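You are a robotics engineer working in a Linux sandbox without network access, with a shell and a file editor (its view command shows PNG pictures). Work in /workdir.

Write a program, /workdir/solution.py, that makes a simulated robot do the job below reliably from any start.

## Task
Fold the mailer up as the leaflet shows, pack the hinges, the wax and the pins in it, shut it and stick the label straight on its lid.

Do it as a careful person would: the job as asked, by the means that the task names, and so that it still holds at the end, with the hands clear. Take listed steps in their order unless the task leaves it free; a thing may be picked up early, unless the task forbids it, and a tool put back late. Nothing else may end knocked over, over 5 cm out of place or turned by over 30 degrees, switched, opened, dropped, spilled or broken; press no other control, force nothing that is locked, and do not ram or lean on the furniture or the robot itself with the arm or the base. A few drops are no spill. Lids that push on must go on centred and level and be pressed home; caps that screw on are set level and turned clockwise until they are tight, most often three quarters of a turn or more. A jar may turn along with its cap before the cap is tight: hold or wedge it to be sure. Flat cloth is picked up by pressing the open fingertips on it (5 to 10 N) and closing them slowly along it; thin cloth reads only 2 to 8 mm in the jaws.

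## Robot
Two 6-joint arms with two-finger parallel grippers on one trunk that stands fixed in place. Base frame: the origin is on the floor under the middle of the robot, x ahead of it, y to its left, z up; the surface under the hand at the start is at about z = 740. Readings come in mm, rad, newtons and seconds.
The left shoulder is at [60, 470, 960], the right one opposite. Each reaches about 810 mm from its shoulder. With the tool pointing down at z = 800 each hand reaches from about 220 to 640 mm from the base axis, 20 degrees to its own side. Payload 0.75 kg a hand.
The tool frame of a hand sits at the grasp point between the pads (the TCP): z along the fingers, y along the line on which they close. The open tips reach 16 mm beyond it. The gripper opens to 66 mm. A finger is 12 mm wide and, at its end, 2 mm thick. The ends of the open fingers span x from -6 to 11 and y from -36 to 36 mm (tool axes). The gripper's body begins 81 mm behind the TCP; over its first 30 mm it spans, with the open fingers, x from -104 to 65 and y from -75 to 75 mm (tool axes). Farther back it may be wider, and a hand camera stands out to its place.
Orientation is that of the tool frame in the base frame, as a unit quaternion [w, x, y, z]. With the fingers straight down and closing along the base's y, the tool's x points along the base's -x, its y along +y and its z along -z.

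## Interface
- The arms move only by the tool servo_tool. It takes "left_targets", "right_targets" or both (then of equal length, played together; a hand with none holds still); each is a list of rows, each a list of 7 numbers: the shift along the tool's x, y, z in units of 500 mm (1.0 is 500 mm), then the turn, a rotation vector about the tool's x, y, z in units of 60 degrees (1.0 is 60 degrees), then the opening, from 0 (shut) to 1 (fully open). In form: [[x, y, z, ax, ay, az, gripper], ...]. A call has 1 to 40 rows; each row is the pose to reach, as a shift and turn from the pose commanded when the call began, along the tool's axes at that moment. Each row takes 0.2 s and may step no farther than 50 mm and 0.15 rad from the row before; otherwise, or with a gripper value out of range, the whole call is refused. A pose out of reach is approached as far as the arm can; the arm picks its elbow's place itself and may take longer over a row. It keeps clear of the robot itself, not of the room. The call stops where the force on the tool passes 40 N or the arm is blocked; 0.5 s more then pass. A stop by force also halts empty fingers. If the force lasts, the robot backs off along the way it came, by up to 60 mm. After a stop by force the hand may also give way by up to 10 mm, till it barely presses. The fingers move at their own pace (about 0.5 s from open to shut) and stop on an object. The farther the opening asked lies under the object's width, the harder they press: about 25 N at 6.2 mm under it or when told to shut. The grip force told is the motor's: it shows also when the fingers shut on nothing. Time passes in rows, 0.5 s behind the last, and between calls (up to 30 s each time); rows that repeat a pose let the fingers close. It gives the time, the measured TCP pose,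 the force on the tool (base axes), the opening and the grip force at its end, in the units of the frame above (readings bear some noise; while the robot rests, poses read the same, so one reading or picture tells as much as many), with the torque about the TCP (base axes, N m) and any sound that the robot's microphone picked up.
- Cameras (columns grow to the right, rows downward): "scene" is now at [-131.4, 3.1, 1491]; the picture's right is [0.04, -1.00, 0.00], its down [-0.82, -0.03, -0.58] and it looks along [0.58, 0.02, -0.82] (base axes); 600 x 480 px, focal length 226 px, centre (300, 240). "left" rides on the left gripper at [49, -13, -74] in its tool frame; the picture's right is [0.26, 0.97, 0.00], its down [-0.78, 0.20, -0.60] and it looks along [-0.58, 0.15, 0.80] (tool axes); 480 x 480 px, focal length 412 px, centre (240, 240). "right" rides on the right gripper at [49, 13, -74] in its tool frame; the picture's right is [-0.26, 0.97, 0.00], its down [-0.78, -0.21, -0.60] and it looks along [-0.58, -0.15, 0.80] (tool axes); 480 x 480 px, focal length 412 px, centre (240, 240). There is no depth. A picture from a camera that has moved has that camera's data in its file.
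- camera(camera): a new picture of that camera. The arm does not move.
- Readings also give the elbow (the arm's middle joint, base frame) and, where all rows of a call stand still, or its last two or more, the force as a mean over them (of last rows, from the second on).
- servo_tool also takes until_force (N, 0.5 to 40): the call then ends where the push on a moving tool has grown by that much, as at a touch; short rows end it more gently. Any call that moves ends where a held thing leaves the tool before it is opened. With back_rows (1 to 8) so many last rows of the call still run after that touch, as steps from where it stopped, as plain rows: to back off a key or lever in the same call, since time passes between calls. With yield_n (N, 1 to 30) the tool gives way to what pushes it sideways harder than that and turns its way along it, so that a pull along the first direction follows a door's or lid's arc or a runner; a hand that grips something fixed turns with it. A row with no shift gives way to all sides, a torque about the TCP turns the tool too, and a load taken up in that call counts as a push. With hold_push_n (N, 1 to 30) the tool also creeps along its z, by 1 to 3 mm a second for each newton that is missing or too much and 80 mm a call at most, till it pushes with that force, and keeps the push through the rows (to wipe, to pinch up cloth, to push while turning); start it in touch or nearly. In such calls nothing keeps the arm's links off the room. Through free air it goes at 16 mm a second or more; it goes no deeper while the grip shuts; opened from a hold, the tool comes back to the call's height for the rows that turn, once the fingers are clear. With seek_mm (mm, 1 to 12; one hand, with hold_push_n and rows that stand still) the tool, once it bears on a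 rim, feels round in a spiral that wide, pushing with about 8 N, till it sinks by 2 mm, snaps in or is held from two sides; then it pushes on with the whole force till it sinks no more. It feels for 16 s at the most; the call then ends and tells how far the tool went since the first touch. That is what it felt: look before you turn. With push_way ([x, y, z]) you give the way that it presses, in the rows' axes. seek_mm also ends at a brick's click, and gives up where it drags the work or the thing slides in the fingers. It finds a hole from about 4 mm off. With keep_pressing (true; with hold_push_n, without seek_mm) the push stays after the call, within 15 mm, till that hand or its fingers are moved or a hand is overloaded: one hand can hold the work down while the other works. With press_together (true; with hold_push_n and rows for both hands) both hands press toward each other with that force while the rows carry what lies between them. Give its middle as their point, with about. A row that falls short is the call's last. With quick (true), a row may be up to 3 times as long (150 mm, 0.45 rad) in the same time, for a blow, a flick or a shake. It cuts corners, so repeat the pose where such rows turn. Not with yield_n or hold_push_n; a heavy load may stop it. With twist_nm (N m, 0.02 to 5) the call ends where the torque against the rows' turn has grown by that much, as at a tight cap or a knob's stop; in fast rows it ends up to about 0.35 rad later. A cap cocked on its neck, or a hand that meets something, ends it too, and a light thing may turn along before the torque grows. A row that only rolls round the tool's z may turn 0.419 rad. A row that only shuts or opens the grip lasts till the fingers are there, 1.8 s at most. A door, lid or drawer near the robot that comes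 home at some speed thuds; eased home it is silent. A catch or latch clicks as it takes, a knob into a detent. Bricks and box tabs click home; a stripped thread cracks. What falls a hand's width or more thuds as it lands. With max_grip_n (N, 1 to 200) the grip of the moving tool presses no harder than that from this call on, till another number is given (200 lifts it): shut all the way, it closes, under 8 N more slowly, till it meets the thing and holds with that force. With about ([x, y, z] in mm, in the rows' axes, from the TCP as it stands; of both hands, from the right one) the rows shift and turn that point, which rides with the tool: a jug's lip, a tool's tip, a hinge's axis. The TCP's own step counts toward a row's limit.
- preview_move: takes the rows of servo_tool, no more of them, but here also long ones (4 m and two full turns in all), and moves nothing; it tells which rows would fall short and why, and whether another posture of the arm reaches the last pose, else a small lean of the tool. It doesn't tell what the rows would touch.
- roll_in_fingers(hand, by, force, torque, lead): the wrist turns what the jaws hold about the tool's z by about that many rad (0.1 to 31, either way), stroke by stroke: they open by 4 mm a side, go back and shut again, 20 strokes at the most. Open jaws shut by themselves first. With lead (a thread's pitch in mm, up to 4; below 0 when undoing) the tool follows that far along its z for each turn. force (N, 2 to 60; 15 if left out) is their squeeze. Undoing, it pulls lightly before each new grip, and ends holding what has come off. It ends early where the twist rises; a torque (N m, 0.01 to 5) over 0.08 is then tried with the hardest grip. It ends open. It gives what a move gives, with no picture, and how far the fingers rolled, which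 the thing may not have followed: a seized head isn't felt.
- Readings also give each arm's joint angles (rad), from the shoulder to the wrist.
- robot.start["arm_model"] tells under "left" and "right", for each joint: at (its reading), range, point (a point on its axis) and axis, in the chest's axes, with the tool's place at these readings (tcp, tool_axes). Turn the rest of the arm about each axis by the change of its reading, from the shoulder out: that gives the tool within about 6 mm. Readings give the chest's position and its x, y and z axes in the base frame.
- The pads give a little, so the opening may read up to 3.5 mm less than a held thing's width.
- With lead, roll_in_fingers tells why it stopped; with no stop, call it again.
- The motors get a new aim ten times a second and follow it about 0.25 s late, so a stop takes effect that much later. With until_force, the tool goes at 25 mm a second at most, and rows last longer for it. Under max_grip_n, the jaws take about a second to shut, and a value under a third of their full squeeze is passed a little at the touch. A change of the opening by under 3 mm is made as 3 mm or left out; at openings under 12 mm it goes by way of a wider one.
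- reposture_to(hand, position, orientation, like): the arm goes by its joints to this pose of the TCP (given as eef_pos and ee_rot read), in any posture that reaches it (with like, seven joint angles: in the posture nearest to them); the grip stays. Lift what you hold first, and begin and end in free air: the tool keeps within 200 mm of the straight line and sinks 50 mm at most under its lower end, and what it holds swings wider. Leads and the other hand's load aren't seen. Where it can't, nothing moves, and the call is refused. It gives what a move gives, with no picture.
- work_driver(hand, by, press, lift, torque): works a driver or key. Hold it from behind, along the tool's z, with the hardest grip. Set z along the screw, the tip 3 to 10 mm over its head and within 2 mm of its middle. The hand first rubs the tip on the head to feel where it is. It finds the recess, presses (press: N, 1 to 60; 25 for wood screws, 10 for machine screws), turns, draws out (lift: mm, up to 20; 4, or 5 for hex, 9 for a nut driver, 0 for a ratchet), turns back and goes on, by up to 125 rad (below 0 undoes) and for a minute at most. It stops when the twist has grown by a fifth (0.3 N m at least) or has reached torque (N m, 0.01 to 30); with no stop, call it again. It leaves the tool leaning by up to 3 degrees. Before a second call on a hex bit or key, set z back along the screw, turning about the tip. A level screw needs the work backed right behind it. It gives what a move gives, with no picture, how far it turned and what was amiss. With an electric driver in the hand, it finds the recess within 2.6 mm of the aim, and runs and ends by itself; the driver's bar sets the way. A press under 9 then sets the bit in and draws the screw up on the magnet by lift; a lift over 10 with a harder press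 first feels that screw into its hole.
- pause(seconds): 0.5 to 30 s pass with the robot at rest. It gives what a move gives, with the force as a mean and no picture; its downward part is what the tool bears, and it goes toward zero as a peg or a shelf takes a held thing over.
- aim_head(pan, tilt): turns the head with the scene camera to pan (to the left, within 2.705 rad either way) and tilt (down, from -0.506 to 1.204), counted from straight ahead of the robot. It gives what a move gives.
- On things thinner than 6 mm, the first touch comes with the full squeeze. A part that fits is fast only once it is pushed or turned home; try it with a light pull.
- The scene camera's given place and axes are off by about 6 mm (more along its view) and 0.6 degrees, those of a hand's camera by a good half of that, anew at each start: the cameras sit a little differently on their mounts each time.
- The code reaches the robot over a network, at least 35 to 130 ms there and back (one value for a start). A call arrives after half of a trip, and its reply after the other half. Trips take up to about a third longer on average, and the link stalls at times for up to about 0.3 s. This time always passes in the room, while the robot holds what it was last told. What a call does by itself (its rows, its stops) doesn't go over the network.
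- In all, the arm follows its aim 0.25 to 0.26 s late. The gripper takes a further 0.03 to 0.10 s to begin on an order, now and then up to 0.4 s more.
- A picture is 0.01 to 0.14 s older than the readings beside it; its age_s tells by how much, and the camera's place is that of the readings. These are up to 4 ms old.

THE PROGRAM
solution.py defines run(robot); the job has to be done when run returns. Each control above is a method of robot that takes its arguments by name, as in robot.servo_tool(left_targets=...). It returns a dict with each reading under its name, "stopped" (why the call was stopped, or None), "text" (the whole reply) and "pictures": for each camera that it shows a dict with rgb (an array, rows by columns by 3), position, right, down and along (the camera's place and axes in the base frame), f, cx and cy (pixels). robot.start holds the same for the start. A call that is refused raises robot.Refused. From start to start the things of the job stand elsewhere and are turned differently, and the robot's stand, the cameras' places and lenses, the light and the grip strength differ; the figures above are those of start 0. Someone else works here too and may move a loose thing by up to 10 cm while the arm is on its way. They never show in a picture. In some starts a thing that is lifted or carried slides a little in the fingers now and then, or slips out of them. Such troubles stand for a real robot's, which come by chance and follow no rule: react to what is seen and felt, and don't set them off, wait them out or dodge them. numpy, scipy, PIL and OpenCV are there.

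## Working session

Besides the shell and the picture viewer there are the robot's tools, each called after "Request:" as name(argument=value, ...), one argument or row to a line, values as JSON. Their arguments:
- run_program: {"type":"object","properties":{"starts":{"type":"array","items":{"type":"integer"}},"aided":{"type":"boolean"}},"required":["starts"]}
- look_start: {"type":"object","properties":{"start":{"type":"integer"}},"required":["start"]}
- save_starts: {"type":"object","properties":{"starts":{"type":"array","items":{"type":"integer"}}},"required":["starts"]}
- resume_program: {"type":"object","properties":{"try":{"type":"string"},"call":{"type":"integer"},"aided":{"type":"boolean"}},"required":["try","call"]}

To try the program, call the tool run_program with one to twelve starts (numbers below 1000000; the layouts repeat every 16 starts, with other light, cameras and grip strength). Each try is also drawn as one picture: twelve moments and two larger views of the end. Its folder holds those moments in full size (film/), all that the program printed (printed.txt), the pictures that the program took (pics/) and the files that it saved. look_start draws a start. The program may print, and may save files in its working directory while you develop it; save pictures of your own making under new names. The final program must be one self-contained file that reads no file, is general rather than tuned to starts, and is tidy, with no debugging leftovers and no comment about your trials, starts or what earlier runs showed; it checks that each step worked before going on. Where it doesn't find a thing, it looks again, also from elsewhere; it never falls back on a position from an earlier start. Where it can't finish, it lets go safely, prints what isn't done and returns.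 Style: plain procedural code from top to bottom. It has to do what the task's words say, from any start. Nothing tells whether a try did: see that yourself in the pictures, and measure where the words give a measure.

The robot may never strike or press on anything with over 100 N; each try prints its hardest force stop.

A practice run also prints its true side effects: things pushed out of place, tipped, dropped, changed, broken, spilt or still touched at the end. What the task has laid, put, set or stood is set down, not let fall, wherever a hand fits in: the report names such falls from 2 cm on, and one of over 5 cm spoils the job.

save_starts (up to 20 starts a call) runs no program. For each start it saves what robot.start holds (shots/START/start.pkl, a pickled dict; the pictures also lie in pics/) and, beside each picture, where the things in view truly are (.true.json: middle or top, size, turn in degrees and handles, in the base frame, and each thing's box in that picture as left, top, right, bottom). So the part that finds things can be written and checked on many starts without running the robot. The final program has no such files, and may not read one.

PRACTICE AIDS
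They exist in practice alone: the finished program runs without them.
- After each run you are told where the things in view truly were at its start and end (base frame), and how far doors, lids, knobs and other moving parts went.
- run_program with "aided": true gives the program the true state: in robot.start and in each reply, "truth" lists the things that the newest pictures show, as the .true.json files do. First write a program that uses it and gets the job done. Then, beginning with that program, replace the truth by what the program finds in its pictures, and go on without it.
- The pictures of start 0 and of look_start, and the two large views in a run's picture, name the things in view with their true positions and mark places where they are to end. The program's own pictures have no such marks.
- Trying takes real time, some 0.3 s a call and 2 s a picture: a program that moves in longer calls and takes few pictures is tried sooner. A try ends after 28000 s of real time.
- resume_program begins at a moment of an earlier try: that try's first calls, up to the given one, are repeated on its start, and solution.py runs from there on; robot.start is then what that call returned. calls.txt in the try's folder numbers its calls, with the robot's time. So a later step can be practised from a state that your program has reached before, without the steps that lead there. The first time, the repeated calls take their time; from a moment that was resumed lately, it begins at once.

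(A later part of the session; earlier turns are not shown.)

Request:
run_program(
  starts=[65,68,72,73,75,61,63,66,67,69,71,74],
  aided=true,
)

```text
start 65: the program ran to its end; ended at 3506 s after 1612 calls; force stops 1, the hardest at 40 N; side effects: none; picture: runs/122_start65/film.png
truly, at the start (base frame, mm): mailer middle [317.0, 170.0, 741.0], turned -66.0 degrees; hinges middle [385.0, 534.0, 753.0], turned 21.0 degrees; mailer inside top [320.0, 172.0, 743.0], turned -66.0 degrees; wax middle [565.0, 501.0, 750.0], turned 4.0 degrees; pins middle [365.0, 408.0, 752.0], turned 164.0 degrees; label middle [471.0, -256.0, 815.0], turned -88.0 degrees; mailer right front ear middle [291.0, 29.0, 741.0], turned to -0.0 degrees (shut 90.0, open 0.0); mailer right outer wall middle [367.0, 55.0, 741.0], turned to -0.0 degrees (shut 90.0, open 0.0); mailer right wall top middle [380.0, 26.0, 741.0], turned to 0.0 degrees (shut 90.0, open 0.0); mailer front wall middle [242.0, 138.0, 741.0], turned to 0.0 degrees (shut 90.0, open 0.0); mailer right inner wall middle [392.0, -1.0, 741.0], turned to 0.0 degrees (shut 90.0, open 0.0); mailer right back ear middle [438.0, 94.0, 741.0], turned to 0.0 degrees (shut 90.0, open 0.0); mailer back wall middle [392.0, 203.0, 741.0], turned to -0.0 degrees (shut 90.0, open 0.0); mailer right lid wing middle [508.0, 137.0, 741.0], turned to 0.0 degrees (shut 90.0, open 0.0); mailer left outer wall middle [266.0, 286.0, 741.0], turned to -0.0 degrees (shut 90.0, open 0.0); mailer lid middle [465.0, 235.0, 741.0], turned to -0.0 degrees (shut 90.0, open 0.0)
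truly, at the end (base frame, mm): label middle [462.0, 142.0, 796.0], turned -116.0 degrees
truly, parts that move: mailer right front ear turns from 90 (shut) to 0 (open) degrees: -0 at the start, -34.3 to 150.3 on the way, 89.5 at the end; mailer right outer wall turns from 90 (shut) to 0 (open) degrees: -0 at the start, -0.1 to 91 on the way, 89.5 at the end; mailer right wall top turns from 90 (shut) to 0 (open) degrees: 0 at the start, -2.1 to 98.9 on the way, 93.8 at the end; mailer front wall turns from 90 (shut) to 0 (open) degrees: 0 at the start, -0.4 to 148.4 on the way, 89.4 at the end; mailer right inner wall turns from 90 (shut) to 0 (open) degrees: 0 at the start, 0 to 106 on the way, 85.5 at the end; mailer right back ear turns from 90 (shut) to 0 (open) degrees: 0 at the start, -38 to 153.1 on the way, 89.5 at the end; mailer back wall turns from 90 (shut) to 0 (open) degrees: -0 at the start, -0 to 149.2 on the way, 91 at the end; mailer right lid wing turns from 90 (shut) to 0 (open) degrees: 0 at the start, -2.3 to 157.4 on the way, 88.9 at the end
Done: the mailer is folded, packed, shut and labelled.

start 68: the program ran to its end; ended at 976 s after 374 calls; force stops 0; side effects: none; picture: runs/122_start68/film.png
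truly, at the start (base frame, mm): mailer middle [399.0, -9.0, 741.0], turned -4.0 degrees; hinges middle [354.0, 420.0, 753.0], turned -125.0 degrees; mailer inside top [400.0, -5.0, 743.0], turned -4.0 degrees; wax middle [537.0, 419.0, 750.0], turned 21.0 degrees; pins middle [606.0, 245.0, 752.0], turned -73.0 degrees; label middle [392.0, -232.0, 815.0], turned -113.0 degrees; mailer front wall middle [394.0, -90.0, 741.0], turned to 0.0 degrees (shut 90.0, open 0.0); mailer left front ear middle [276.0, -81.0, 741.0], turned to -0.0 degrees (shut 90.0, open 0.0); mailer left outer wall middle [274.0, 0.0, 741.0], turned to -0.0 degrees (shut 90.0, open 0.0); mailer left wall top middle [243.0, 2.0, 741.0], turned to 0.0 degrees (shut 90.0, open 0.0); mailer back wall middle [405.0, 73.0, 741.0], turned to -0.0 degrees (shut 90.0, open 0.0); mailer left back ear middle [287.0, 79.0, 741.0], turned to 0.0 degrees (shut 90.0, open 0.0); mailer left inner wall middle [213.0, 4.0, 741.0], turned to 0.0 degrees (shut 90.0, open 0.0); label feeder middle [436.0, -251.0, 777.0], turned -113.0 degrees; mailer right front ear middle [512.0, -97.0, 741.0], turned to -0.0 degrees (shut 90.0, open 0.0); mailer tuck flap middle [416.0, 228.0, 741.0], turned to -0.0 degrees (shut 90.0, open 0.0)
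truly, at the end (base frame, mm): mailer middle [362.0, 98.0, 791.0], turned -103.0 degrees; hinges middle [397.0, 622.0, 753.0], turned -180.0 degrees; wax middle [515.0, 630.0, 750.0], turned 0.0 degrees; pins middle [398.0, 526.0, 752.0], turned -180.0 degrees; label middle [392.0, -232.0, 815.0], turned -113.0 degrees; mailer left front ear middle [347.0, 223.0, 859.0], turned to 0.2 degrees (shut 90.0, open 0.0); mailer left inner wall middle [403.0, 281.0, 791.0], turned to 0.0 degrees (shut 90.0, open 0.0); mailer left wall top middle [396.0, 251.0, 791.0], turned to 0.2 degrees (shut 90.0, open 0.0); label feeder middle [436.0, -251.0, 777.0], turned -113.0 degrees; mailer front wall middle [320.0, 108.0, 860.0], turned to 0.0 degrees (shut 90.0, open 0.0)
truly, parts that move: mailer front wall turns from 90 (shut) to 0 (open) degrees: 0 at the start, 0 to 0.3 on the way, 0 at the end; mailer left front ear turns from 90 (shut) to 0 (open) degrees: -0 at the start, -0 to 0.2 on the way, 0.2 at the end; mailer left outer wall turns from 90 (shut) to 0 (open) degrees: -0 at the start, -0 to 0.3 on the way, 0 at the end; mailer left wall top turns from 90 (shut) to 0 (open) degrees: 0 at the start, 0 to 0.3 on the way, 0.2 at the end; mailer back wall turns from 90 (shut) to 0 (open) degrees: -0 at the start, -0 to 144.3 on the way, 75.1 at the end; mailer left back ear turns from 90 (shut) to 0 (open) degrees: 0 at the start, -22.4 to 0 on the way, -5.9 at the end; mailer left inner wall turns from 90 (shut) to 0 (open) degrees: 0 at the start, 0 to 0 on the way, 0 at the end; mailer right front ear turns from 90 (shut) to 0 (open) degrees: -0 at the start, -1 to 0.1 on the way, -1 at the end
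Not done, from this step on: the mailer cannot be seen well enough

start 72: the program ran to its end; ended at 3528 s after 1582 calls; force stops 1, the hardest at 40 N; side effects: parcel on the floor; picture: runs/122_start72/film.png
truly, at the start (base frame, mm): mailer middle [457.0, 205.0, 741.0], turned -54.0 degrees; hinges middle [466.0, 449.0, 753.0], turned -93.0 degrees; mailer inside top [460.0, 207.0, 743.0], turned -54.0 degrees; wax middle [438.0, 547.0, 750.0], turned -149.0 degrees; pins middle [391.0, 452.0, 752.0], turned 157.0 degrees; label middle [513.0, -208.0, 815.0], turned -53.0 degrees; mailer front wall middle [391.0, 157.0, 741.0], turned to 0.0 degrees (shut 90.0, open 0.0); mailer right front ear middle [461.0, 62.0, 741.0], turned to -0.0 degrees (shut 90.0, open 0.0); mailer left inner wall middle [348.0, 357.0, 741.0], turned to 0.0 degrees (shut 90.0, open 0.0); mailer left wall top middle [366.0, 332.0, 741.0], turned to 0.0 degrees (shut 90.0, open 0.0); mailer left outer wall middle [384.0, 307.0, 741.0], turned to -0.0 degrees (shut 90.0, open 0.0); mailer left front ear middle [323.0, 254.0, 741.0], turned to -0.0 degrees (shut 90.0, open 0.0); mailer left back ear middle [453.0, 348.0, 741.0], turned to 0.0 degrees (shut 90.0, open 0.0); mailer right outer wall middle [530.0, 102.0, 741.0], turned to -0.0 degrees (shut 90.0, open 0.0); mailer right wall top middle [548.0, 77.0, 741.0], turned to 0.0 degrees (shut 90.0, open 0.0); mailer right inner wall middle [566.0, 52.0, 741.0], turned to 0.0 degrees (shut 90.0, open 0.0)
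truly, at the end (base frame, mm): mailer middle [245.0, 166.0, 31.0], turned -136.0 degrees; hinges middle [289.0, 220.0, 24.0], turned 134.0 degrees; wax middle [268.0, 181.0, 35.0], turned -40.0 degrees; label middle [513.0, -208.0, 815.0], turned -53.0 degrees
truly, parts that move: mailer front wall turns from 90 (shut) to 0 (open) degrees: 0 at the start, 0 to 141.9 on the way, 89.5 at the end; mailer right front ear turns from 90 (shut) to 0 (open) degrees: -0 at the start, -15 to 145.7 on the way, 89.5 at the end; mailer left inner wall turns from 90 (shut) to 0 (open) degrees: 0 at the start, 0 to 111 on the way, 97.1 at the end; mailer left wall top turns from 90 (shut) to 0 (open) degrees: 0 at the start, -0.7 to 90.2 on the way, 82.5 at the end; mailer left outer wall turns from 90 (shut) to 0 (open) degrees: -0 at the start, -15 to 92.9 on the way, 89.5 at the end; mailer left front ear turns from 90 (shut) to 0 (open) degrees: -0 at the start, -15 to 148.3 on the way, 89.5 at the end; mailer left back ear turns from 90 (shut) to 0 (open) degrees: 0 at the start, -31.7 to 147.3 on the way, 89.5 at the end; mailer right outer wall turns from 90 (shut) to 0 (open) degrees: -0 at the start, -0 to 90.5 on the way, 89.5 at the end
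Not done, from this step on: the mailer cannot be seen well enough

start 73: the program ran to its end; ended at 4003 s after 1679 calls; force stops 0; side effects: none; picture: runs/122_start73/film.png
truly, at the start (base frame, mm): mailer middle [417.0, 105.0, 741.0], turned 42.0 degrees; hinges middle [267.0, 508.0, 753.0], turned 62.0 degrees; mailer inside top [415.0, 108.0, 743.0], turned 42.0 degrees; wax middle [584.0, 463.0, 750.0], turned -83.0 degrees; pins middle [488.0, 398.0, 752.0], turned 18.0 degrees; label middle [400.0, -210.0, 815.0], turned -74.0 degrees; mailer left wall top middle [302.0, -1.0, 741.0], turned to 0.0 degrees (shut 90.0, open 0.0); mailer left outer wall middle [324.0, 20.0, 741.0], turned to -0.0 degrees (shut 90.0, open 0.0); mailer left inner wall middle [279.0, -21.0, 741.0], turned to 0.0 degrees (shut 90.0, open 0.0); mailer left back ear middle [276.0, 84.0, 741.0], turned to 0.0 degrees (shut 90.0, open 0.0); mailer left front ear middle [384.0, -34.0, 741.0], turned to -0.0 degrees (shut 90.0, open 0.0); mailer left lid wing middle [229.0, 153.0, 741.0], turned to 0.0 degrees (shut 90.0, open 0.0); mailer right lid wing middle [387.0, 297.0, 741.0], turned to 0.0 degrees (shut 90.0, open 0.0); mailer tuck flap middle [257.0, 281.0, 741.0], turned to -0.0 degrees (shut 90.0, open 0.0); mailer back wall middle [362.0, 166.0, 741.0], turned to -0.0 degrees (shut 90.0, open 0.0); mailer front wall middle [472.0, 45.0, 741.0], turned to 0.0 degrees (shut 90.0, open 0.0)
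truly, at the end (base frame, mm): label middle [386.0, 66.0, 796.0], turned 52.0 degrees; cubby divider middle [380.0, -709.0, 778.0], turned 0.0 degrees; cubby divider middle [380.0, -751.0, 778.0], turned 0.0 degrees; divider block middle [380.0, -730.0, 751.0], turned -90.0 degrees
truly, parts that move: mailer left wall top turns from 90 (shut) to 0 (open) degrees: 0 at the start, -1.4 to 95.4 on the way, 85.8 at the end; mailer left outer wall turns from 90 (shut) to 0 (open) degrees: -0 at the start, -0.1 to 91.8 on the way, 89.5 at the end; mailer left inner wall turns from 90 (shut) to 0 (open) degrees: 0 at the start, -0.2 to 110.9 on the way, 93.5 at the end; mailer left back ear turns from 90 (shut) to 0 (open) degrees: 0 at the start, -58 to 149.9 on the way, 89.5 at the end; mailer left front ear turns from 90 (shut) to 0 (open) degrees: -0 at the start, -27.6 to 144.1 on the way, 89.5 at the end; mailer left lid wing turns from 90 (shut) to 0 (open) degrees: 0 at the start, 0 to 161.1 on the way, 92.9 at the end; mailer right lid wing turns from 90 (shut) to 0 (open) degrees: 0 at the start, 0 to 159.7 on the way, 93.8 at the end; mailer tuck flap turns from 90 (shut) to 0 (open) degrees: -0 at the start, -0 to 129.8 on the way, 88.2 at the end
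Done: the mailer is folded, packed, shut and labelled.

start 75: the program ran to its end; ended at 3640 s after 1650 calls; force stops 4, the hardest at 40 N; side effects: none; picture: runs/122_start75/film.png
truly, at the start (base frame, mm): mailer middle [383.0, 215.0, 741.0], turned -45.0 degrees; hinges middle [301.0, 428.0, 753.0], turned 180.0 degrees; mailer inside top [386.0, 218.0, 743.0], turned -45.0 degrees; wax middle [381.0, 538.0, 750.0], turned -65.0 degrees; pins middle [626.0, 502.0, 752.0], turned -120.0 degrees; label middle [287.0, -235.0, 815.0], turned -72.0 degrees; mailer front wall middle [325.0, 158.0, 741.0], turned to 0.0 degrees (shut 90.0, open 0.0); mailer right front ear middle [410.0, 75.0, 741.0], turned to -0.0 degrees (shut 90.0, open 0.0); mailer left front ear middle [242.0, 242.0, 741.0], turned to -0.0 degrees (shut 90.0, open 0.0); mailer right outer wall middle [472.0, 126.0, 741.0], turned to -0.0 degrees (shut 90.0, open 0.0); mailer right wall top middle [493.0, 104.0, 741.0], turned to 0.0 degrees (shut 90.0, open 0.0); mailer right inner wall middle [515.0, 83.0, 741.0], turned to 0.0 degrees (shut 90.0, open 0.0); mailer left lid wing middle [422.0, 405.0, 741.0], turned to 0.0 degrees (shut 90.0, open 0.0); mailer left back ear middle [356.0, 356.0, 741.0], turned to 0.0 degrees (shut 90.0, open 0.0); label feeder middle [332.0, -220.0, 777.0], turned -72.0 degrees; mailer left outer wall middle [294.0, 304.0, 741.0], turned to -0.0 degrees (shut 90.0, open 0.0)
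truly, at the end (base frame, mm): mailer middle [459.0, -39.0, 741.0], turned -94.0 degrees; hinges middle [456.0, 22.0, 756.0], turned -4.0 degrees; mailer inside top [463.0, -39.0, 743.0], turned -94.0 degrees; wax middle [452.0, -25.0, 753.0], turned -179.0 degrees; pins middle [436.0, -73.0, 755.0], turned 177.0 degrees; label middle [531.0, 26.0, 772.0], turned 84.0 degrees; cubby divider middle [380.0, -709.0, 778.0], turned 0.0 degrees; label feeder middle [335.0, -222.0, 777.0], turned -69.0 degrees; cubby divider middle [380.0, -751.0, 778.0], turned 0.0 degrees; divider block middle [380.0, -730.0, 751.0], turned -90.0 degrees
truly, parts that move: mailer front wall turns from 90 (shut) to 0 (open) degrees: 0 at the start, -0.1 to 143.7 on the way, 90.6 at the end; mailer right front ear turns from 90 (shut) to 0 (open) degrees: -0 at the start, -20.5 to 146.6 on the way, 89.5 at the end; mailer left front ear turns from 90 (shut) to 0 (open) degrees: -0 at the start, -20.5 to 144.9 on the way, 89.5 at the end; mailer right outer wall turns from 90 (shut) to 0 (open) degrees: -0 at the start, -0.1 to 90.5 on the way, 89.5 at the end; mailer right wall top turns from 90 (shut) to 0 (open) degrees: 0 at the start, -1.3 to 98.1 on the way, 87.7 at the end; mailer right inner wall turns from 90 (shut) to 0 (open) degrees: 0 at the start, 0 to 110.2 on the way, 91.6 at the end; mailer left lid wing turns from 90 (shut) to 0 (open) degrees: 0 at the start, 0 to 157.3 on the way, 92.1 at the end; mailer left back ear turns from 90 (shut) to 0 (open) degrees: 0 at the start, -36.2 to 148.5 on the way, 89.5 at the end
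Not done, from this step on: the label could not be laid on the lid

start 61: the program ran to its end; ended at 3413 s after 1461 calls; force stops 1, the hardest at 40 N; side effects: none; picture: runs/122_start61/film.png
truly, at the start (base frame, mm): mailer middle [341.0, 107.0, 741.0], turned -65.0 degrees; hinges middle [354.0, 450.0, 753.0], turned 46.0 degrees; mailer inside top [345.0, 109.0, 743.0], turned -65.0 degrees; wax middle [355.0, 365.0, 750.0], turned 8.0 degrees; pins middle [569.0, 394.0, 752.0], turned -27.0 degrees; label middle [341.0, -252.0, 815.0], turned -78.0 degrees; mailer front wall middle [267.0, 73.0, 741.0], turned to 0.0 degrees (shut 90.0, open 0.0); mailer right front ear middle [318.0, -34.0, 741.0], turned to -0.0 degrees (shut 90.0, open 0.0); mailer right outer wall middle [394.0, -7.0, 741.0], turned to -0.0 degrees (shut 90.0, open 0.0); mailer right wall top middle [407.0, -35.0, 741.0], turned to 0.0 degrees (shut 90.0, open 0.0); mailer right inner wall middle [419.0, -63.0, 741.0], turned to 0.0 degrees (shut 90.0, open 0.0); mailer left front ear middle [219.0, 181.0, 741.0], turned to -0.0 degrees (shut 90.0, open 0.0); mailer back wall middle [415.0, 141.0, 741.0], turned to -0.0 degrees (shut 90.0, open 0.0); mailer right back ear middle [463.0, 33.0, 741.0], turned to 0.0 degrees (shut 90.0, open 0.0); mailer left outer wall middle [288.0, 222.0, 741.0], turned to -0.0 degrees (shut 90.0, open 0.0); mailer left wall top middle [275.0, 250.0, 741.0], turned to 0.0 degrees (shut 90.0, open 0.0)
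truly, at the end (base frame, mm): label middle [350.0, 36.0, 796.0], turned -50.0 degrees; label feeder middle [388.0, -242.0, 777.0], turned -78.0 degrees; cubby divider middle [380.0, -759.0, 778.0], turned 0.0 degrees
truly, parts that move: mailer front wall turns from 90 (shut) to 0 (open) degrees: 0 at the start, -0.1 to 139.6 on the way, 89.4 at the end; mailer right front ear turns from 90 (shut) to 0 (open) degrees: -0 at the start, -10.1 to 146.2 on the way, 89.5 at the end; mailer right outer wall turns from 90 (shut) to 0 (open) degrees: -0 at the start, -0.1 to 90.5 on the way, 89.5 at the end; mailer right wall top turns from 90 (shut) to 0 (open) degrees: 0 at the start, -1 to 98.2 on the way, 86.8 at the end; mailer right inner wall turns from 90 (shut) to 0 (open) degrees: 0 at the start, 0 to 110.7 on the way, 92.4 at the end; mailer left front ear turns from 90 (shut) to 0 (open) degrees: -0 at the start, -10.1 to 146.8 on the way, 89.5 at the end; mailer back wall turns from 90 (shut) to 0 (open) degrees: -0 at the start, -0 to 147.6 on the way, 91 at the end; mailer right back ear turns from 90 (shut) to 0 (open) degrees: 0 at the start, -30.5 to 146.2 on the way, 85.8 at the end
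Done: the mailer is folded, packed, shut and labelled.

start 63: the program ran to its end; ended at 3110 s after 1411 calls; force stops 2, the hardest at 40 N; side effects: none; picture: runs/122_start63/film.png
truly, at the start (base frame, mm): mailer middle [346.0, 159.0, 741.0], turned -76.0 degrees; hinges middle [369.0, 561.0, 753.0], turned 147.0 degrees; mailer inside top [350.0, 159.0, 743.0], turned -76.0 degrees; wax middle [316.0, 451.0, 750.0], turned 42.0 degrees; pins middle [492.0, 412.0, 752.0], turned -170.0 degrees; label middle [362.0, -245.0, 815.0], turned -95.0 degrees; mailer right wall top middle [384.0, 6.0, 741.0], turned to 0.0 degrees (shut 90.0, open 0.0); mailer right outer wall middle [376.0, 36.0, 741.0], turned to -0.0 degrees (shut 90.0, open 0.0); mailer right inner wall middle [391.0, -23.0, 741.0], turned to 0.0 degrees (shut 90.0, open 0.0); mailer right front ear middle [297.0, 24.0, 741.0], turned to -0.0 degrees (shut 90.0, open 0.0); mailer right back ear middle [452.0, 63.0, 741.0], turned to 0.0 degrees (shut 90.0, open 0.0); mailer front wall middle [267.0, 139.0, 741.0], turned to 0.0 degrees (shut 90.0, open 0.0); mailer left inner wall middle [302.0, 340.0, 741.0], turned to 0.0 degrees (shut 90.0, open 0.0); mailer back wall middle [426.0, 178.0, 741.0], turned to -0.0 degrees (shut 90.0, open 0.0); mailer left wall top middle [309.0, 311.0, 741.0], turned to 0.0 degrees (shut 90.0, open 0.0); mailer right lid wing middle [529.0, 93.0, 741.0], turned to 0.0 degrees (shut 90.0, open 0.0)
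truly, at the end (base frame, mm): mailer middle [346.0, 213.0, 741.0], turned 96.0 degrees; hinges middle [369.0, 561.0, 753.0], turned 147.0 degrees; mailer inside top [342.0, 213.0, 743.0], turned 96.0 degrees; wax middle [404.0, 673.0, 750.0], turned 0.0 degrees; pins middle [292.0, 651.0, 752.0], turned -180.0 degrees; label middle [362.0, -245.0, 815.0], turned -95.0 degrees; mailer right lid wing middle [243.0, 310.0, 837.0], turned to -0.0 degrees (shut 90.0, open 0.0); mailer tuck flap middle [214.0, 200.0, 899.0], turned to 22.3 degrees (shut 90.0, open 0.0); mailer right inner wall middle [327.0, 398.0, 751.0], turned to 19.4 degrees (shut 90.0, open 0.0); mailer right back ear middle [304.0, 305.0, 769.0], turned to 89.3 degrees (shut 90.0, open 0.0); mailer right wall top middle [330.0, 369.0, 742.0], turned to -0.0 degrees (shut 90.0, open 0.0); mailer lid middle [255.0, 204.0, 836.0], turned to -35.8 degrees (shut 90.0, open 0.0); mailer right front ear middle [374.0, 314.0, 773.0], turned to 84.8 degrees (shut 90.0, open 0.0); mailer right outer wall middle [333.0, 339.0, 742.0], turned to 0.2 degrees (shut 90.0, open 0.0); mailer back wall middle [290.0, 207.0, 769.0], turned to 85.6 degrees (shut 90.0, open 0.0); label feeder middle [410.0, -250.0, 777.0], turned -95.0 degrees
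truly, parts that move: mailer right wall top turns from 90 (shut) to 0 (open) degrees: 0 at the start, 0 to 8 on the way, -0 at the end; mailer right outer wall turns from 90 (shut) to 0 (open) degrees: -0 at the start, -0.1 to 2.6 on the way, 0.2 at the end; mailer right inner wall turns from 90 (shut) to 0 (open) degrees: 0 at the start, -0.2 to 41.3 on the way, 19.4 at the end; mailer right front ear turns from 90 (shut) to 0 (open) degrees: -0 at the start, -17.9 to 145 on the way, 84.8 at the end; mailer right back ear turns from 90 (shut) to 0 (open) degrees: 0 at the start, -44.6 to 152.1 on the way, 89.3 at the end; mailer front wall turns from 90 (shut) to 0 (open) degrees: 0 at the start, 0 to 142.7 on the way, 76.1 at the end; mailer left inner wall turns from 90 (shut) to 0 (open) degrees: 0 at the start, -140 to 42.3 on the way, -12.2 at the end; mailer back wall turns from 90 (shut) to 0 (open) degrees: -0 at the start, -0 to 150.9 on the way, 85.6 at the end
Not done, from this step on: a side wall does not lock

start 66: the program ran to its end; ended at 3381 s after 1489 calls; force stops 0; side effects: none; picture: runs/122_start66/film.png
truly, at the start (base frame, mm): mailer middle [393.0, 126.0, 741.0], turned -75.0 degrees; hinges middle [579.0, 580.0, 753.0], turned -132.0 degrees; mailer inside top [397.0, 127.0, 743.0], turned -75.0 degrees; wax middle [558.0, 397.0, 750.0], turned 50.0 degrees; pins middle [452.0, 448.0, 752.0], turned 141.0 degrees; label middle [493.0, -284.0, 815.0], turned -55.0 degrees; mailer right front ear middle [347.0, -9.0, 741.0], turned to -0.0 degrees (shut 90.0, open 0.0); mailer front wall middle [315.0, 105.0, 741.0], turned to 0.0 degrees (shut 90.0, open 0.0); mailer left inner wall middle [344.0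, 307.0, 741.0], turned to 0.0 degrees (shut 90.0, open 0.0); mailer right outer wall middle [426.0, 4.0, 741.0], turned to -0.0 degrees (shut 90.0, open 0.0); mailer left wall top middle [352.0, 277.0, 741.0], turned to 0.0 degrees (shut 90.0, open 0.0); mailer right wall top middle [434.0, -25.0, 741.0], turned to 0.0 degrees (shut 90.0, open 0.0); mailer left back ear middle [440.0, 261.0, 741.0], turned to 0.0 degrees (shut 90.0, open 0.0); mailer right inner wall middle [442.0, -55.0, 741.0], turned to 0.0 degrees (shut 90.0, open 0.0); mailer left outer wall middle [360.0, 248.0, 741.0], turned to -0.0 degrees (shut 90.0, open 0.0); mailer left lid wing middle [522.0, 271.0, 741.0], turned to 0.0 degrees (shut 90.0, open 0.0)
truly, at the end (base frame, mm): label middle [433.0, 24.0, 796.0], turned 52.0 degrees
truly, parts that move: mailer right front ear turns from 90 (shut) to 0 (open) degrees: -0 at the start, -30.5 to 152.5 on the way, 89.5 at the end; mailer front wall turns from 90 (shut) to 0 (open) degrees: 0 at the start, 0 to 147.5 on the way, 89.3 at the end; mailer left inner wall turns from 90 (shut) to 0 (open) degrees: 0 at the start, -0.1 to 100.9 on the way, 93.2 at the end; mailer right outer wall turns from 90 (shut) to 0 (open) degrees: -0 at the start, -0.1 to 90.5 on the way, 89.5 at the end; mailer left wall top turns from 90 (shut) to 0 (open) degrees: 0 at the start, -0.9 to 92.6 on the way, 86.1 at the end; mailer right wall top turns from 90 (shut) to 0 (open) degrees: 0 at the start, -0.2 to 98.4 on the way, 89.6 at the end; mailer left back ear turns from 90 (shut) to 0 (open) degrees: 0 at the start, -35 to 149.6 on the way, 89.5 at the end; mailer right inner wall turns from 90 (shut) to 0 (open) degrees: 0 at the start, -0.1 to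 108.4 on the way, 89.7 at the end
Done: the mailer is folded, packed, shut and labelled.

start 67: the program ran to its end; ended at 3505 s after 1491 calls; force stops 0; side effects: none; picture: runs/122_start67/film.png
truly, at the start (base frame, mm): mailer middle [448.0, 137.0, 741.0], turned 110.0 degrees; hinges middle [300.0, 553.0, 753.0], turned 128.0 degrees; mailer inside top [444.0, 136.0, 743.0], turned 110.0 degrees; wax middle [636.0, 245.0, 750.0], turned -154.0 degrees; pins middle [385.0, 406.0, 752.0], turned -34.0 degrees; label middle [379.0, -279.0, 815.0], turned -61.0 degrees; mailer left lid wing middle [332.0, -18.0, 741.0], turned to 0.0 degrees (shut 90.0, open 0.0); mailer lid middle [296.0, 83.0, 741.0], turned to -0.0 degrees (shut 90.0, open 0.0); mailer tuck flap middle [224.0, 57.0, 741.0], turned to -0.0 degrees (shut 90.0, open 0.0); mailer left back ear middle [413.0, -1.0, 741.0], turned to 0.0 degrees (shut 90.0, open 0.0); mailer back wall middle [371.0, 110.0, 741.0], turned to -0.0 degrees (shut 90.0, open 0.0); mailer right lid wing middle [259.0, 183.0, 741.0], turned to 0.0 degrees (shut 90.0, open 0.0); mailer left outer wall middle [491.0, 19.0, 741.0], turned to -0.0 degrees (shut 90.0, open 0.0); mailer left wall top middle [501.0, -10.0, 741.0], turned to 0.0 degrees (shut 90.0, open 0.0); mailer right back ear middle [333.0, 222.0, 741.0], turned to 0.0 degrees (shut 90.0, open 0.0); mailer right inner wall middle [385.0, 314.0, 741.0], turned to 0.0 degrees (shut 90.0, open 0.0)
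truly, at the end (base frame, mm): label middle [391.0, 5.0, 796.0], turned -37.0 degrees; label feeder middle [423.0, -256.0, 777.0], turned -60.0 degrees
truly, parts that move: mailer left lid wing turns from 90 (shut) to 0 (open) degrees: 0 at the start, -0.2 to 157 on the way, 92.1 at the end; mailer lid turns from 90 (shut) to 0 (open) degrees: -0 at the start, -68.2 to 91.5 on the way, 91.5 at the end; mailer tuck flap turns from 90 (shut) to 0 (open) degrees: -0 at the start, -0 to 116.9 on the way, 88 at the end; mailer left back ear turns from 90 (shut) to 0 (open) degrees: 0 at the start, -57.5 to 150.4 on the way, 89.5 at the end; mailer back wall turns from 90 (shut) to 0 (open) degrees: -0 at the start, -0 to 154.4 on the way, 91.1 at the end; mailer right lid wing turns from 90 (shut) to 0 (open) degrees: 0 at the start, 0 to 157.6 on the way, 92.4 at the end; mailer left outer wall turns from 90 (shut) to 0 (open) degrees: -0 at the start, -0.1 to 90.5 on the way, 89.5 at the end; mailer left wall top turns from 90 (shut) to 0 (open) degrees: 0 at the start, -1.1 to 97.2 on the way, 86.5 at the end
Done: the mailer is folded, packed, shut and labelled.

start 69: the program ran to its end; ended at 3314 s after 1474 calls; force stops 0; side effects: none; picture: runs/122_start69/film.png
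truly, at the start (base frame, mm): mailer middle [440.0, 143.0, 741.0], turned -162.0 degrees; hinges middle [358.0, 380.0, 753.0], turned 4.0 degrees; mailer inside top [441.0, 139.0, 743.0], turned -162.0 degrees; wax middle [607.0, 484.0, 750.0], turned -135.0 degrees; pins middle [469.0, 517.0, 752.0], turned -40.0 degrees; label middle [424.0, -258.0, 815.0], turned -106.0 degrees; mailer right back ear middle [352.0, 30.0, 741.0], turned to 0.0 degrees (shut 90.0, open 0.0); mailer right inner wall middle [262.0, 84.0, 741.0], turned to -0.0 degrees (shut 90.0, open 0.0); mailer right wall top middle [291.0, 94.0, 741.0], turned to -0.0 degrees (shut 90.0, open 0.0); mailer right outer wall middle [320.0, 103.0, 741.0], turned to -0.0 degrees (shut 90.0, open 0.0); mailer right lid wing middle [389.0, -45.0, 741.0], turned to 0.0 degrees (shut 90.0, open 0.0); mailer right front ear middle [302.0, 182.0, 741.0], turned to -0.0 degrees (shut 90.0, open 0.0); mailer back wall middle [465.0, 65.0, 741.0], turned to -0.0 degrees (shut 90.0, open 0.0); mailer lid middle [490.0, -11.0, 741.0], turned to -0.0 degrees (shut 90.0, open 0.0); mailer front wall middle [414.0, 220.0, 741.0], turned to 0.0 degrees (shut 90.0, open 0.0); mailer tuck flap middle [514.0, -83.0, 741.0], turned to -0.0 degrees (shut 90.0, open 0.0)
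truly, at the end (base frame, mm): label middle [436.0, 32.0, 796.0], turned 44.0 degrees; label feeder middle [471.0, -270.0, 777.0], turned -107.0 degrees
truly, parts that move: mailer right back ear turns from 90 (shut) to 0 (open) degrees: 0 at the start, -39 to 149.9 on the way, 89.5 at the end; mailer right inner wall turns from 90 (shut) to 0 (open) degrees: -0 at the start, -0 to 103.7 on the way, 90.6 at the end; mailer right wall top turns from 90 (shut) to 0 (open) degrees: -0 at the start, -0 to 98.7 on the way, 88.6 at the end; mailer right outer wall turns from 90 (shut) to 0 (open) degrees: -0 at the start, -0.1 to 90.5 on the way, 89.5 at the end; mailer right lid wing turns from 90 (shut) to 0 (open) degrees: 0 at the start, -1.4 to 155.9 on the way, 88.9 at the end; mailer right front ear turns from 90 (shut) to 0 (open) degrees: -0 at the start, -12.8 to 146.3 on the way, 89.5 at the end; mailer back wall turns from 90 (shut) to 0 (open) degrees: -0 at the start, -0 to 149.4 on the way, 91.2 at the end; mailer lid turns from 90 (shut) to 0 (open) degrees: -0 at the start, -62.9 to 91.5 on the way, 91.4 at the end
Done: the mailer is folded, packed, shut and labelled.

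start 71: the program ran to its end; ended at 3486 s after 1500 calls; force stops 1, the hardest at 40 N; side effects: none; picture: runs/122_start71/film.png
truly, at the start (base frame, mm): mailer middle [365.0, 29.0, 741.0], turned -107.0 degrees; hinges middle [320.0, 397.0, 753.0], turned -41.0 degrees; mailer inside top [369.0, 28.0, 743.0], turned -107.0 degrees; wax middle [482.0, 465.0, 750.0], turned -83.0 degrees; pins middle [619.0, 186.0, 752.0], turned 80.0 degrees; label middle [417.0, -301.0, 815.0], turned -75.0 degrees; mailer right front ear middle [253.0, -61.0, 741.0], turned to -0.0 degrees (shut 90.0, open 0.0); mailer front wall middle [287.0, 53.0, 741.0], turned to 0.0 degrees (shut 90.0, open 0.0); mailer right outer wall middle [327.0, -92.0, 741.0], turned to -0.0 degrees (shut 90.0, open 0.0); mailer right wall top middle [318.0, -121.0, 741.0], turned to 0.0 degrees (shut 90.0, open 0.0); mailer right inner wall middle [309.0, -150.0, 741.0], turned to 0.0 degrees (shut 90.0, open 0.0); mailer right back ear middle [406.0, -108.0, 741.0], turned to 0.0 degrees (shut 90.0, open 0.0); mailer back wall middle [443.0, 4.0, 741.0], turned to -0.0 degrees (shut 90.0, open 0.0); mailer left inner wall middle [420.0, 207.0, 741.0], turned to 0.0 degrees (shut 90.0, open 0.0); mailer left wall top middle [411.0, 179.0, 741.0], turned to 0.0 degrees (shut 90.0, open 0.0); mailer left front ear middle [324.0, 166.0, 741.0], turned to -0.0 degrees (shut 90.0, open 0.0)
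truly, at the end (base frame, mm): label middle [390.0, 43.0, 796.0], turned 51.0 degrees; label feeder middle [465.0, -285.0, 777.0], turned -77.0 degrees
truly, parts that move: mailer right front ear turns from 90 (shut) to 0 (open) degrees: -0 at the start, -15.9 to 145.5 on the way, 89.5 at the end; mailer front wall turns from 90 (shut) to 0 (open) degrees: 0 at the start, 0 to 142.1 on the way, 89.3 at the end; mailer right outer wall turns from 90 (shut) to 0 (open) degrees: -0 at the start, -0.1 to 90.5 on the way, 89.5 at the end; mailer right wall top turns from 90 (shut) to 0 (open) degrees: 0 at the start, -0.3 to 98.5 on the way, 87.7 at the end; mailer right inner wall turns from 90 (shut) to 0 (open) degrees: 0 at the start, -0.1 to 110.2 on the way, 91.5 at the end; mailer right back ear turns from 90 (shut) to 0 (open) degrees: 0 at the start, -36.4 to 153.3 on the way, 89.5 at the end; mailer back wall turns from 90 (shut) to 0 (open) degrees: -0 at the start, -0 to 148.8 on the way, 91.1 at the end; mailer left inner wall turns from 90 (shut) to 0 (open) degrees: 0 at the start, 0 to 109.9 on the way, 93.3 at the end
Done: the mailer is folded, packed, shut and labelled.

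start 74: the program ran to its end; ended at 3406 s after 1518 calls; force stops 0; side effects: none; picture: runs/122_start74/film.png
truly, at the start (base frame, mm): mailer middle [470.0, 170.0, 741.0], turned 58.0 degrees; hinges middle [634.0, 501.0, 753.0], turned -91.0 degrees; mailer inside top [466.0, 172.0, 743.0], turned 58.0 degrees; wax middle [370.0, 531.0, 750.0], turned 25.0 degrees; pins middle [450.0, 401.0, 752.0], turned 86.0 degrees; label middle [419.0, -238.0, 815.0], turned -55.0 degrees; mailer left inner wall middle [371.0, 10.0, 741.0], turned to 0.0 degrees (shut 90.0, open 0.0); mailer left wall top middle [387.0, 36.0, 741.0], turned to 0.0 degrees (shut 90.0, open 0.0); mailer left back ear middle [339.0, 111.0, 741.0], turned to 0.0 degrees (shut 90.0, open 0.0); mailer right lid wing middle [388.0, 346.0, 741.0], turned to 0.0 degrees (shut 90.0, open 0.0); mailer left outer wall middle [403.0, 62.0, 741.0], turned to -0.0 degrees (shut 90.0, open 0.0); mailer left lid wing middle [276.0, 164.0, 741.0], turned to 0.0 degrees (shut 90.0, open 0.0); mailer right back ear middle [464.0, 313.0, 741.0], turned to 0.0 degrees (shut 90.0, open 0.0); mailer left front ear middle [476.0, 27.0, 741.0], turned to -0.0 degrees (shut 90.0, open 0.0); mailer tuck flap middle [268.0, 295.0, 741.0], turned to -0.0 degrees (shut 90.0, open 0.0); mailer lid middle [333.0, 255.0, 741.0], turned to -0.0 degrees (shut 90.0, open 0.0)
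truly, at the end (base frame, mm): label middle [398.0, 66.0, 796.0], turned 58.0 degrees
truly, parts that move: mailer left inner wall turns from 90 (shut) to 0 (open) degrees: 0 at the start, -0.2 to 101.9 on the way, 96.6 at the end; mailer left wall top turns from 90 (shut) to 0 (open) degrees: 0 at the start, -7.7 to 89.4 on the way, 82.6 at the end; mailer left back ear turns from 90 (shut) to 0 (open) degrees: 0 at the start, -34 to 144.7 on the way, 89.5 at the end; mailer right lid wing turns from 90 (shut) to 0 (open) degrees: 0 at the start, 0 to 160.1 on the way, 90.8 at the end; mailer left outer wall turns from 90 (shut) to 0 (open) degrees: -0 at the start, -0.1 to 90.5 on the way, 89.5 at the end; mailer left lid wing turns from 90 (shut) to 0 (open) degrees: 0 at the start, -0.7 to 158.2 on the way, 91.1 at the end; mailer right back ear turns from 90 (shut) to 0 (open) degrees: 0 at the start, -34 to 147.3 on the way, 89.5 at the end; mailer left front ear turns from 90 (shut) to 0 (open) degrees: -0 at the start, -23.7 to 148.5 on the way, 89.5 at the end
Done: the mailer is folded, packed, shut and labelled.
```

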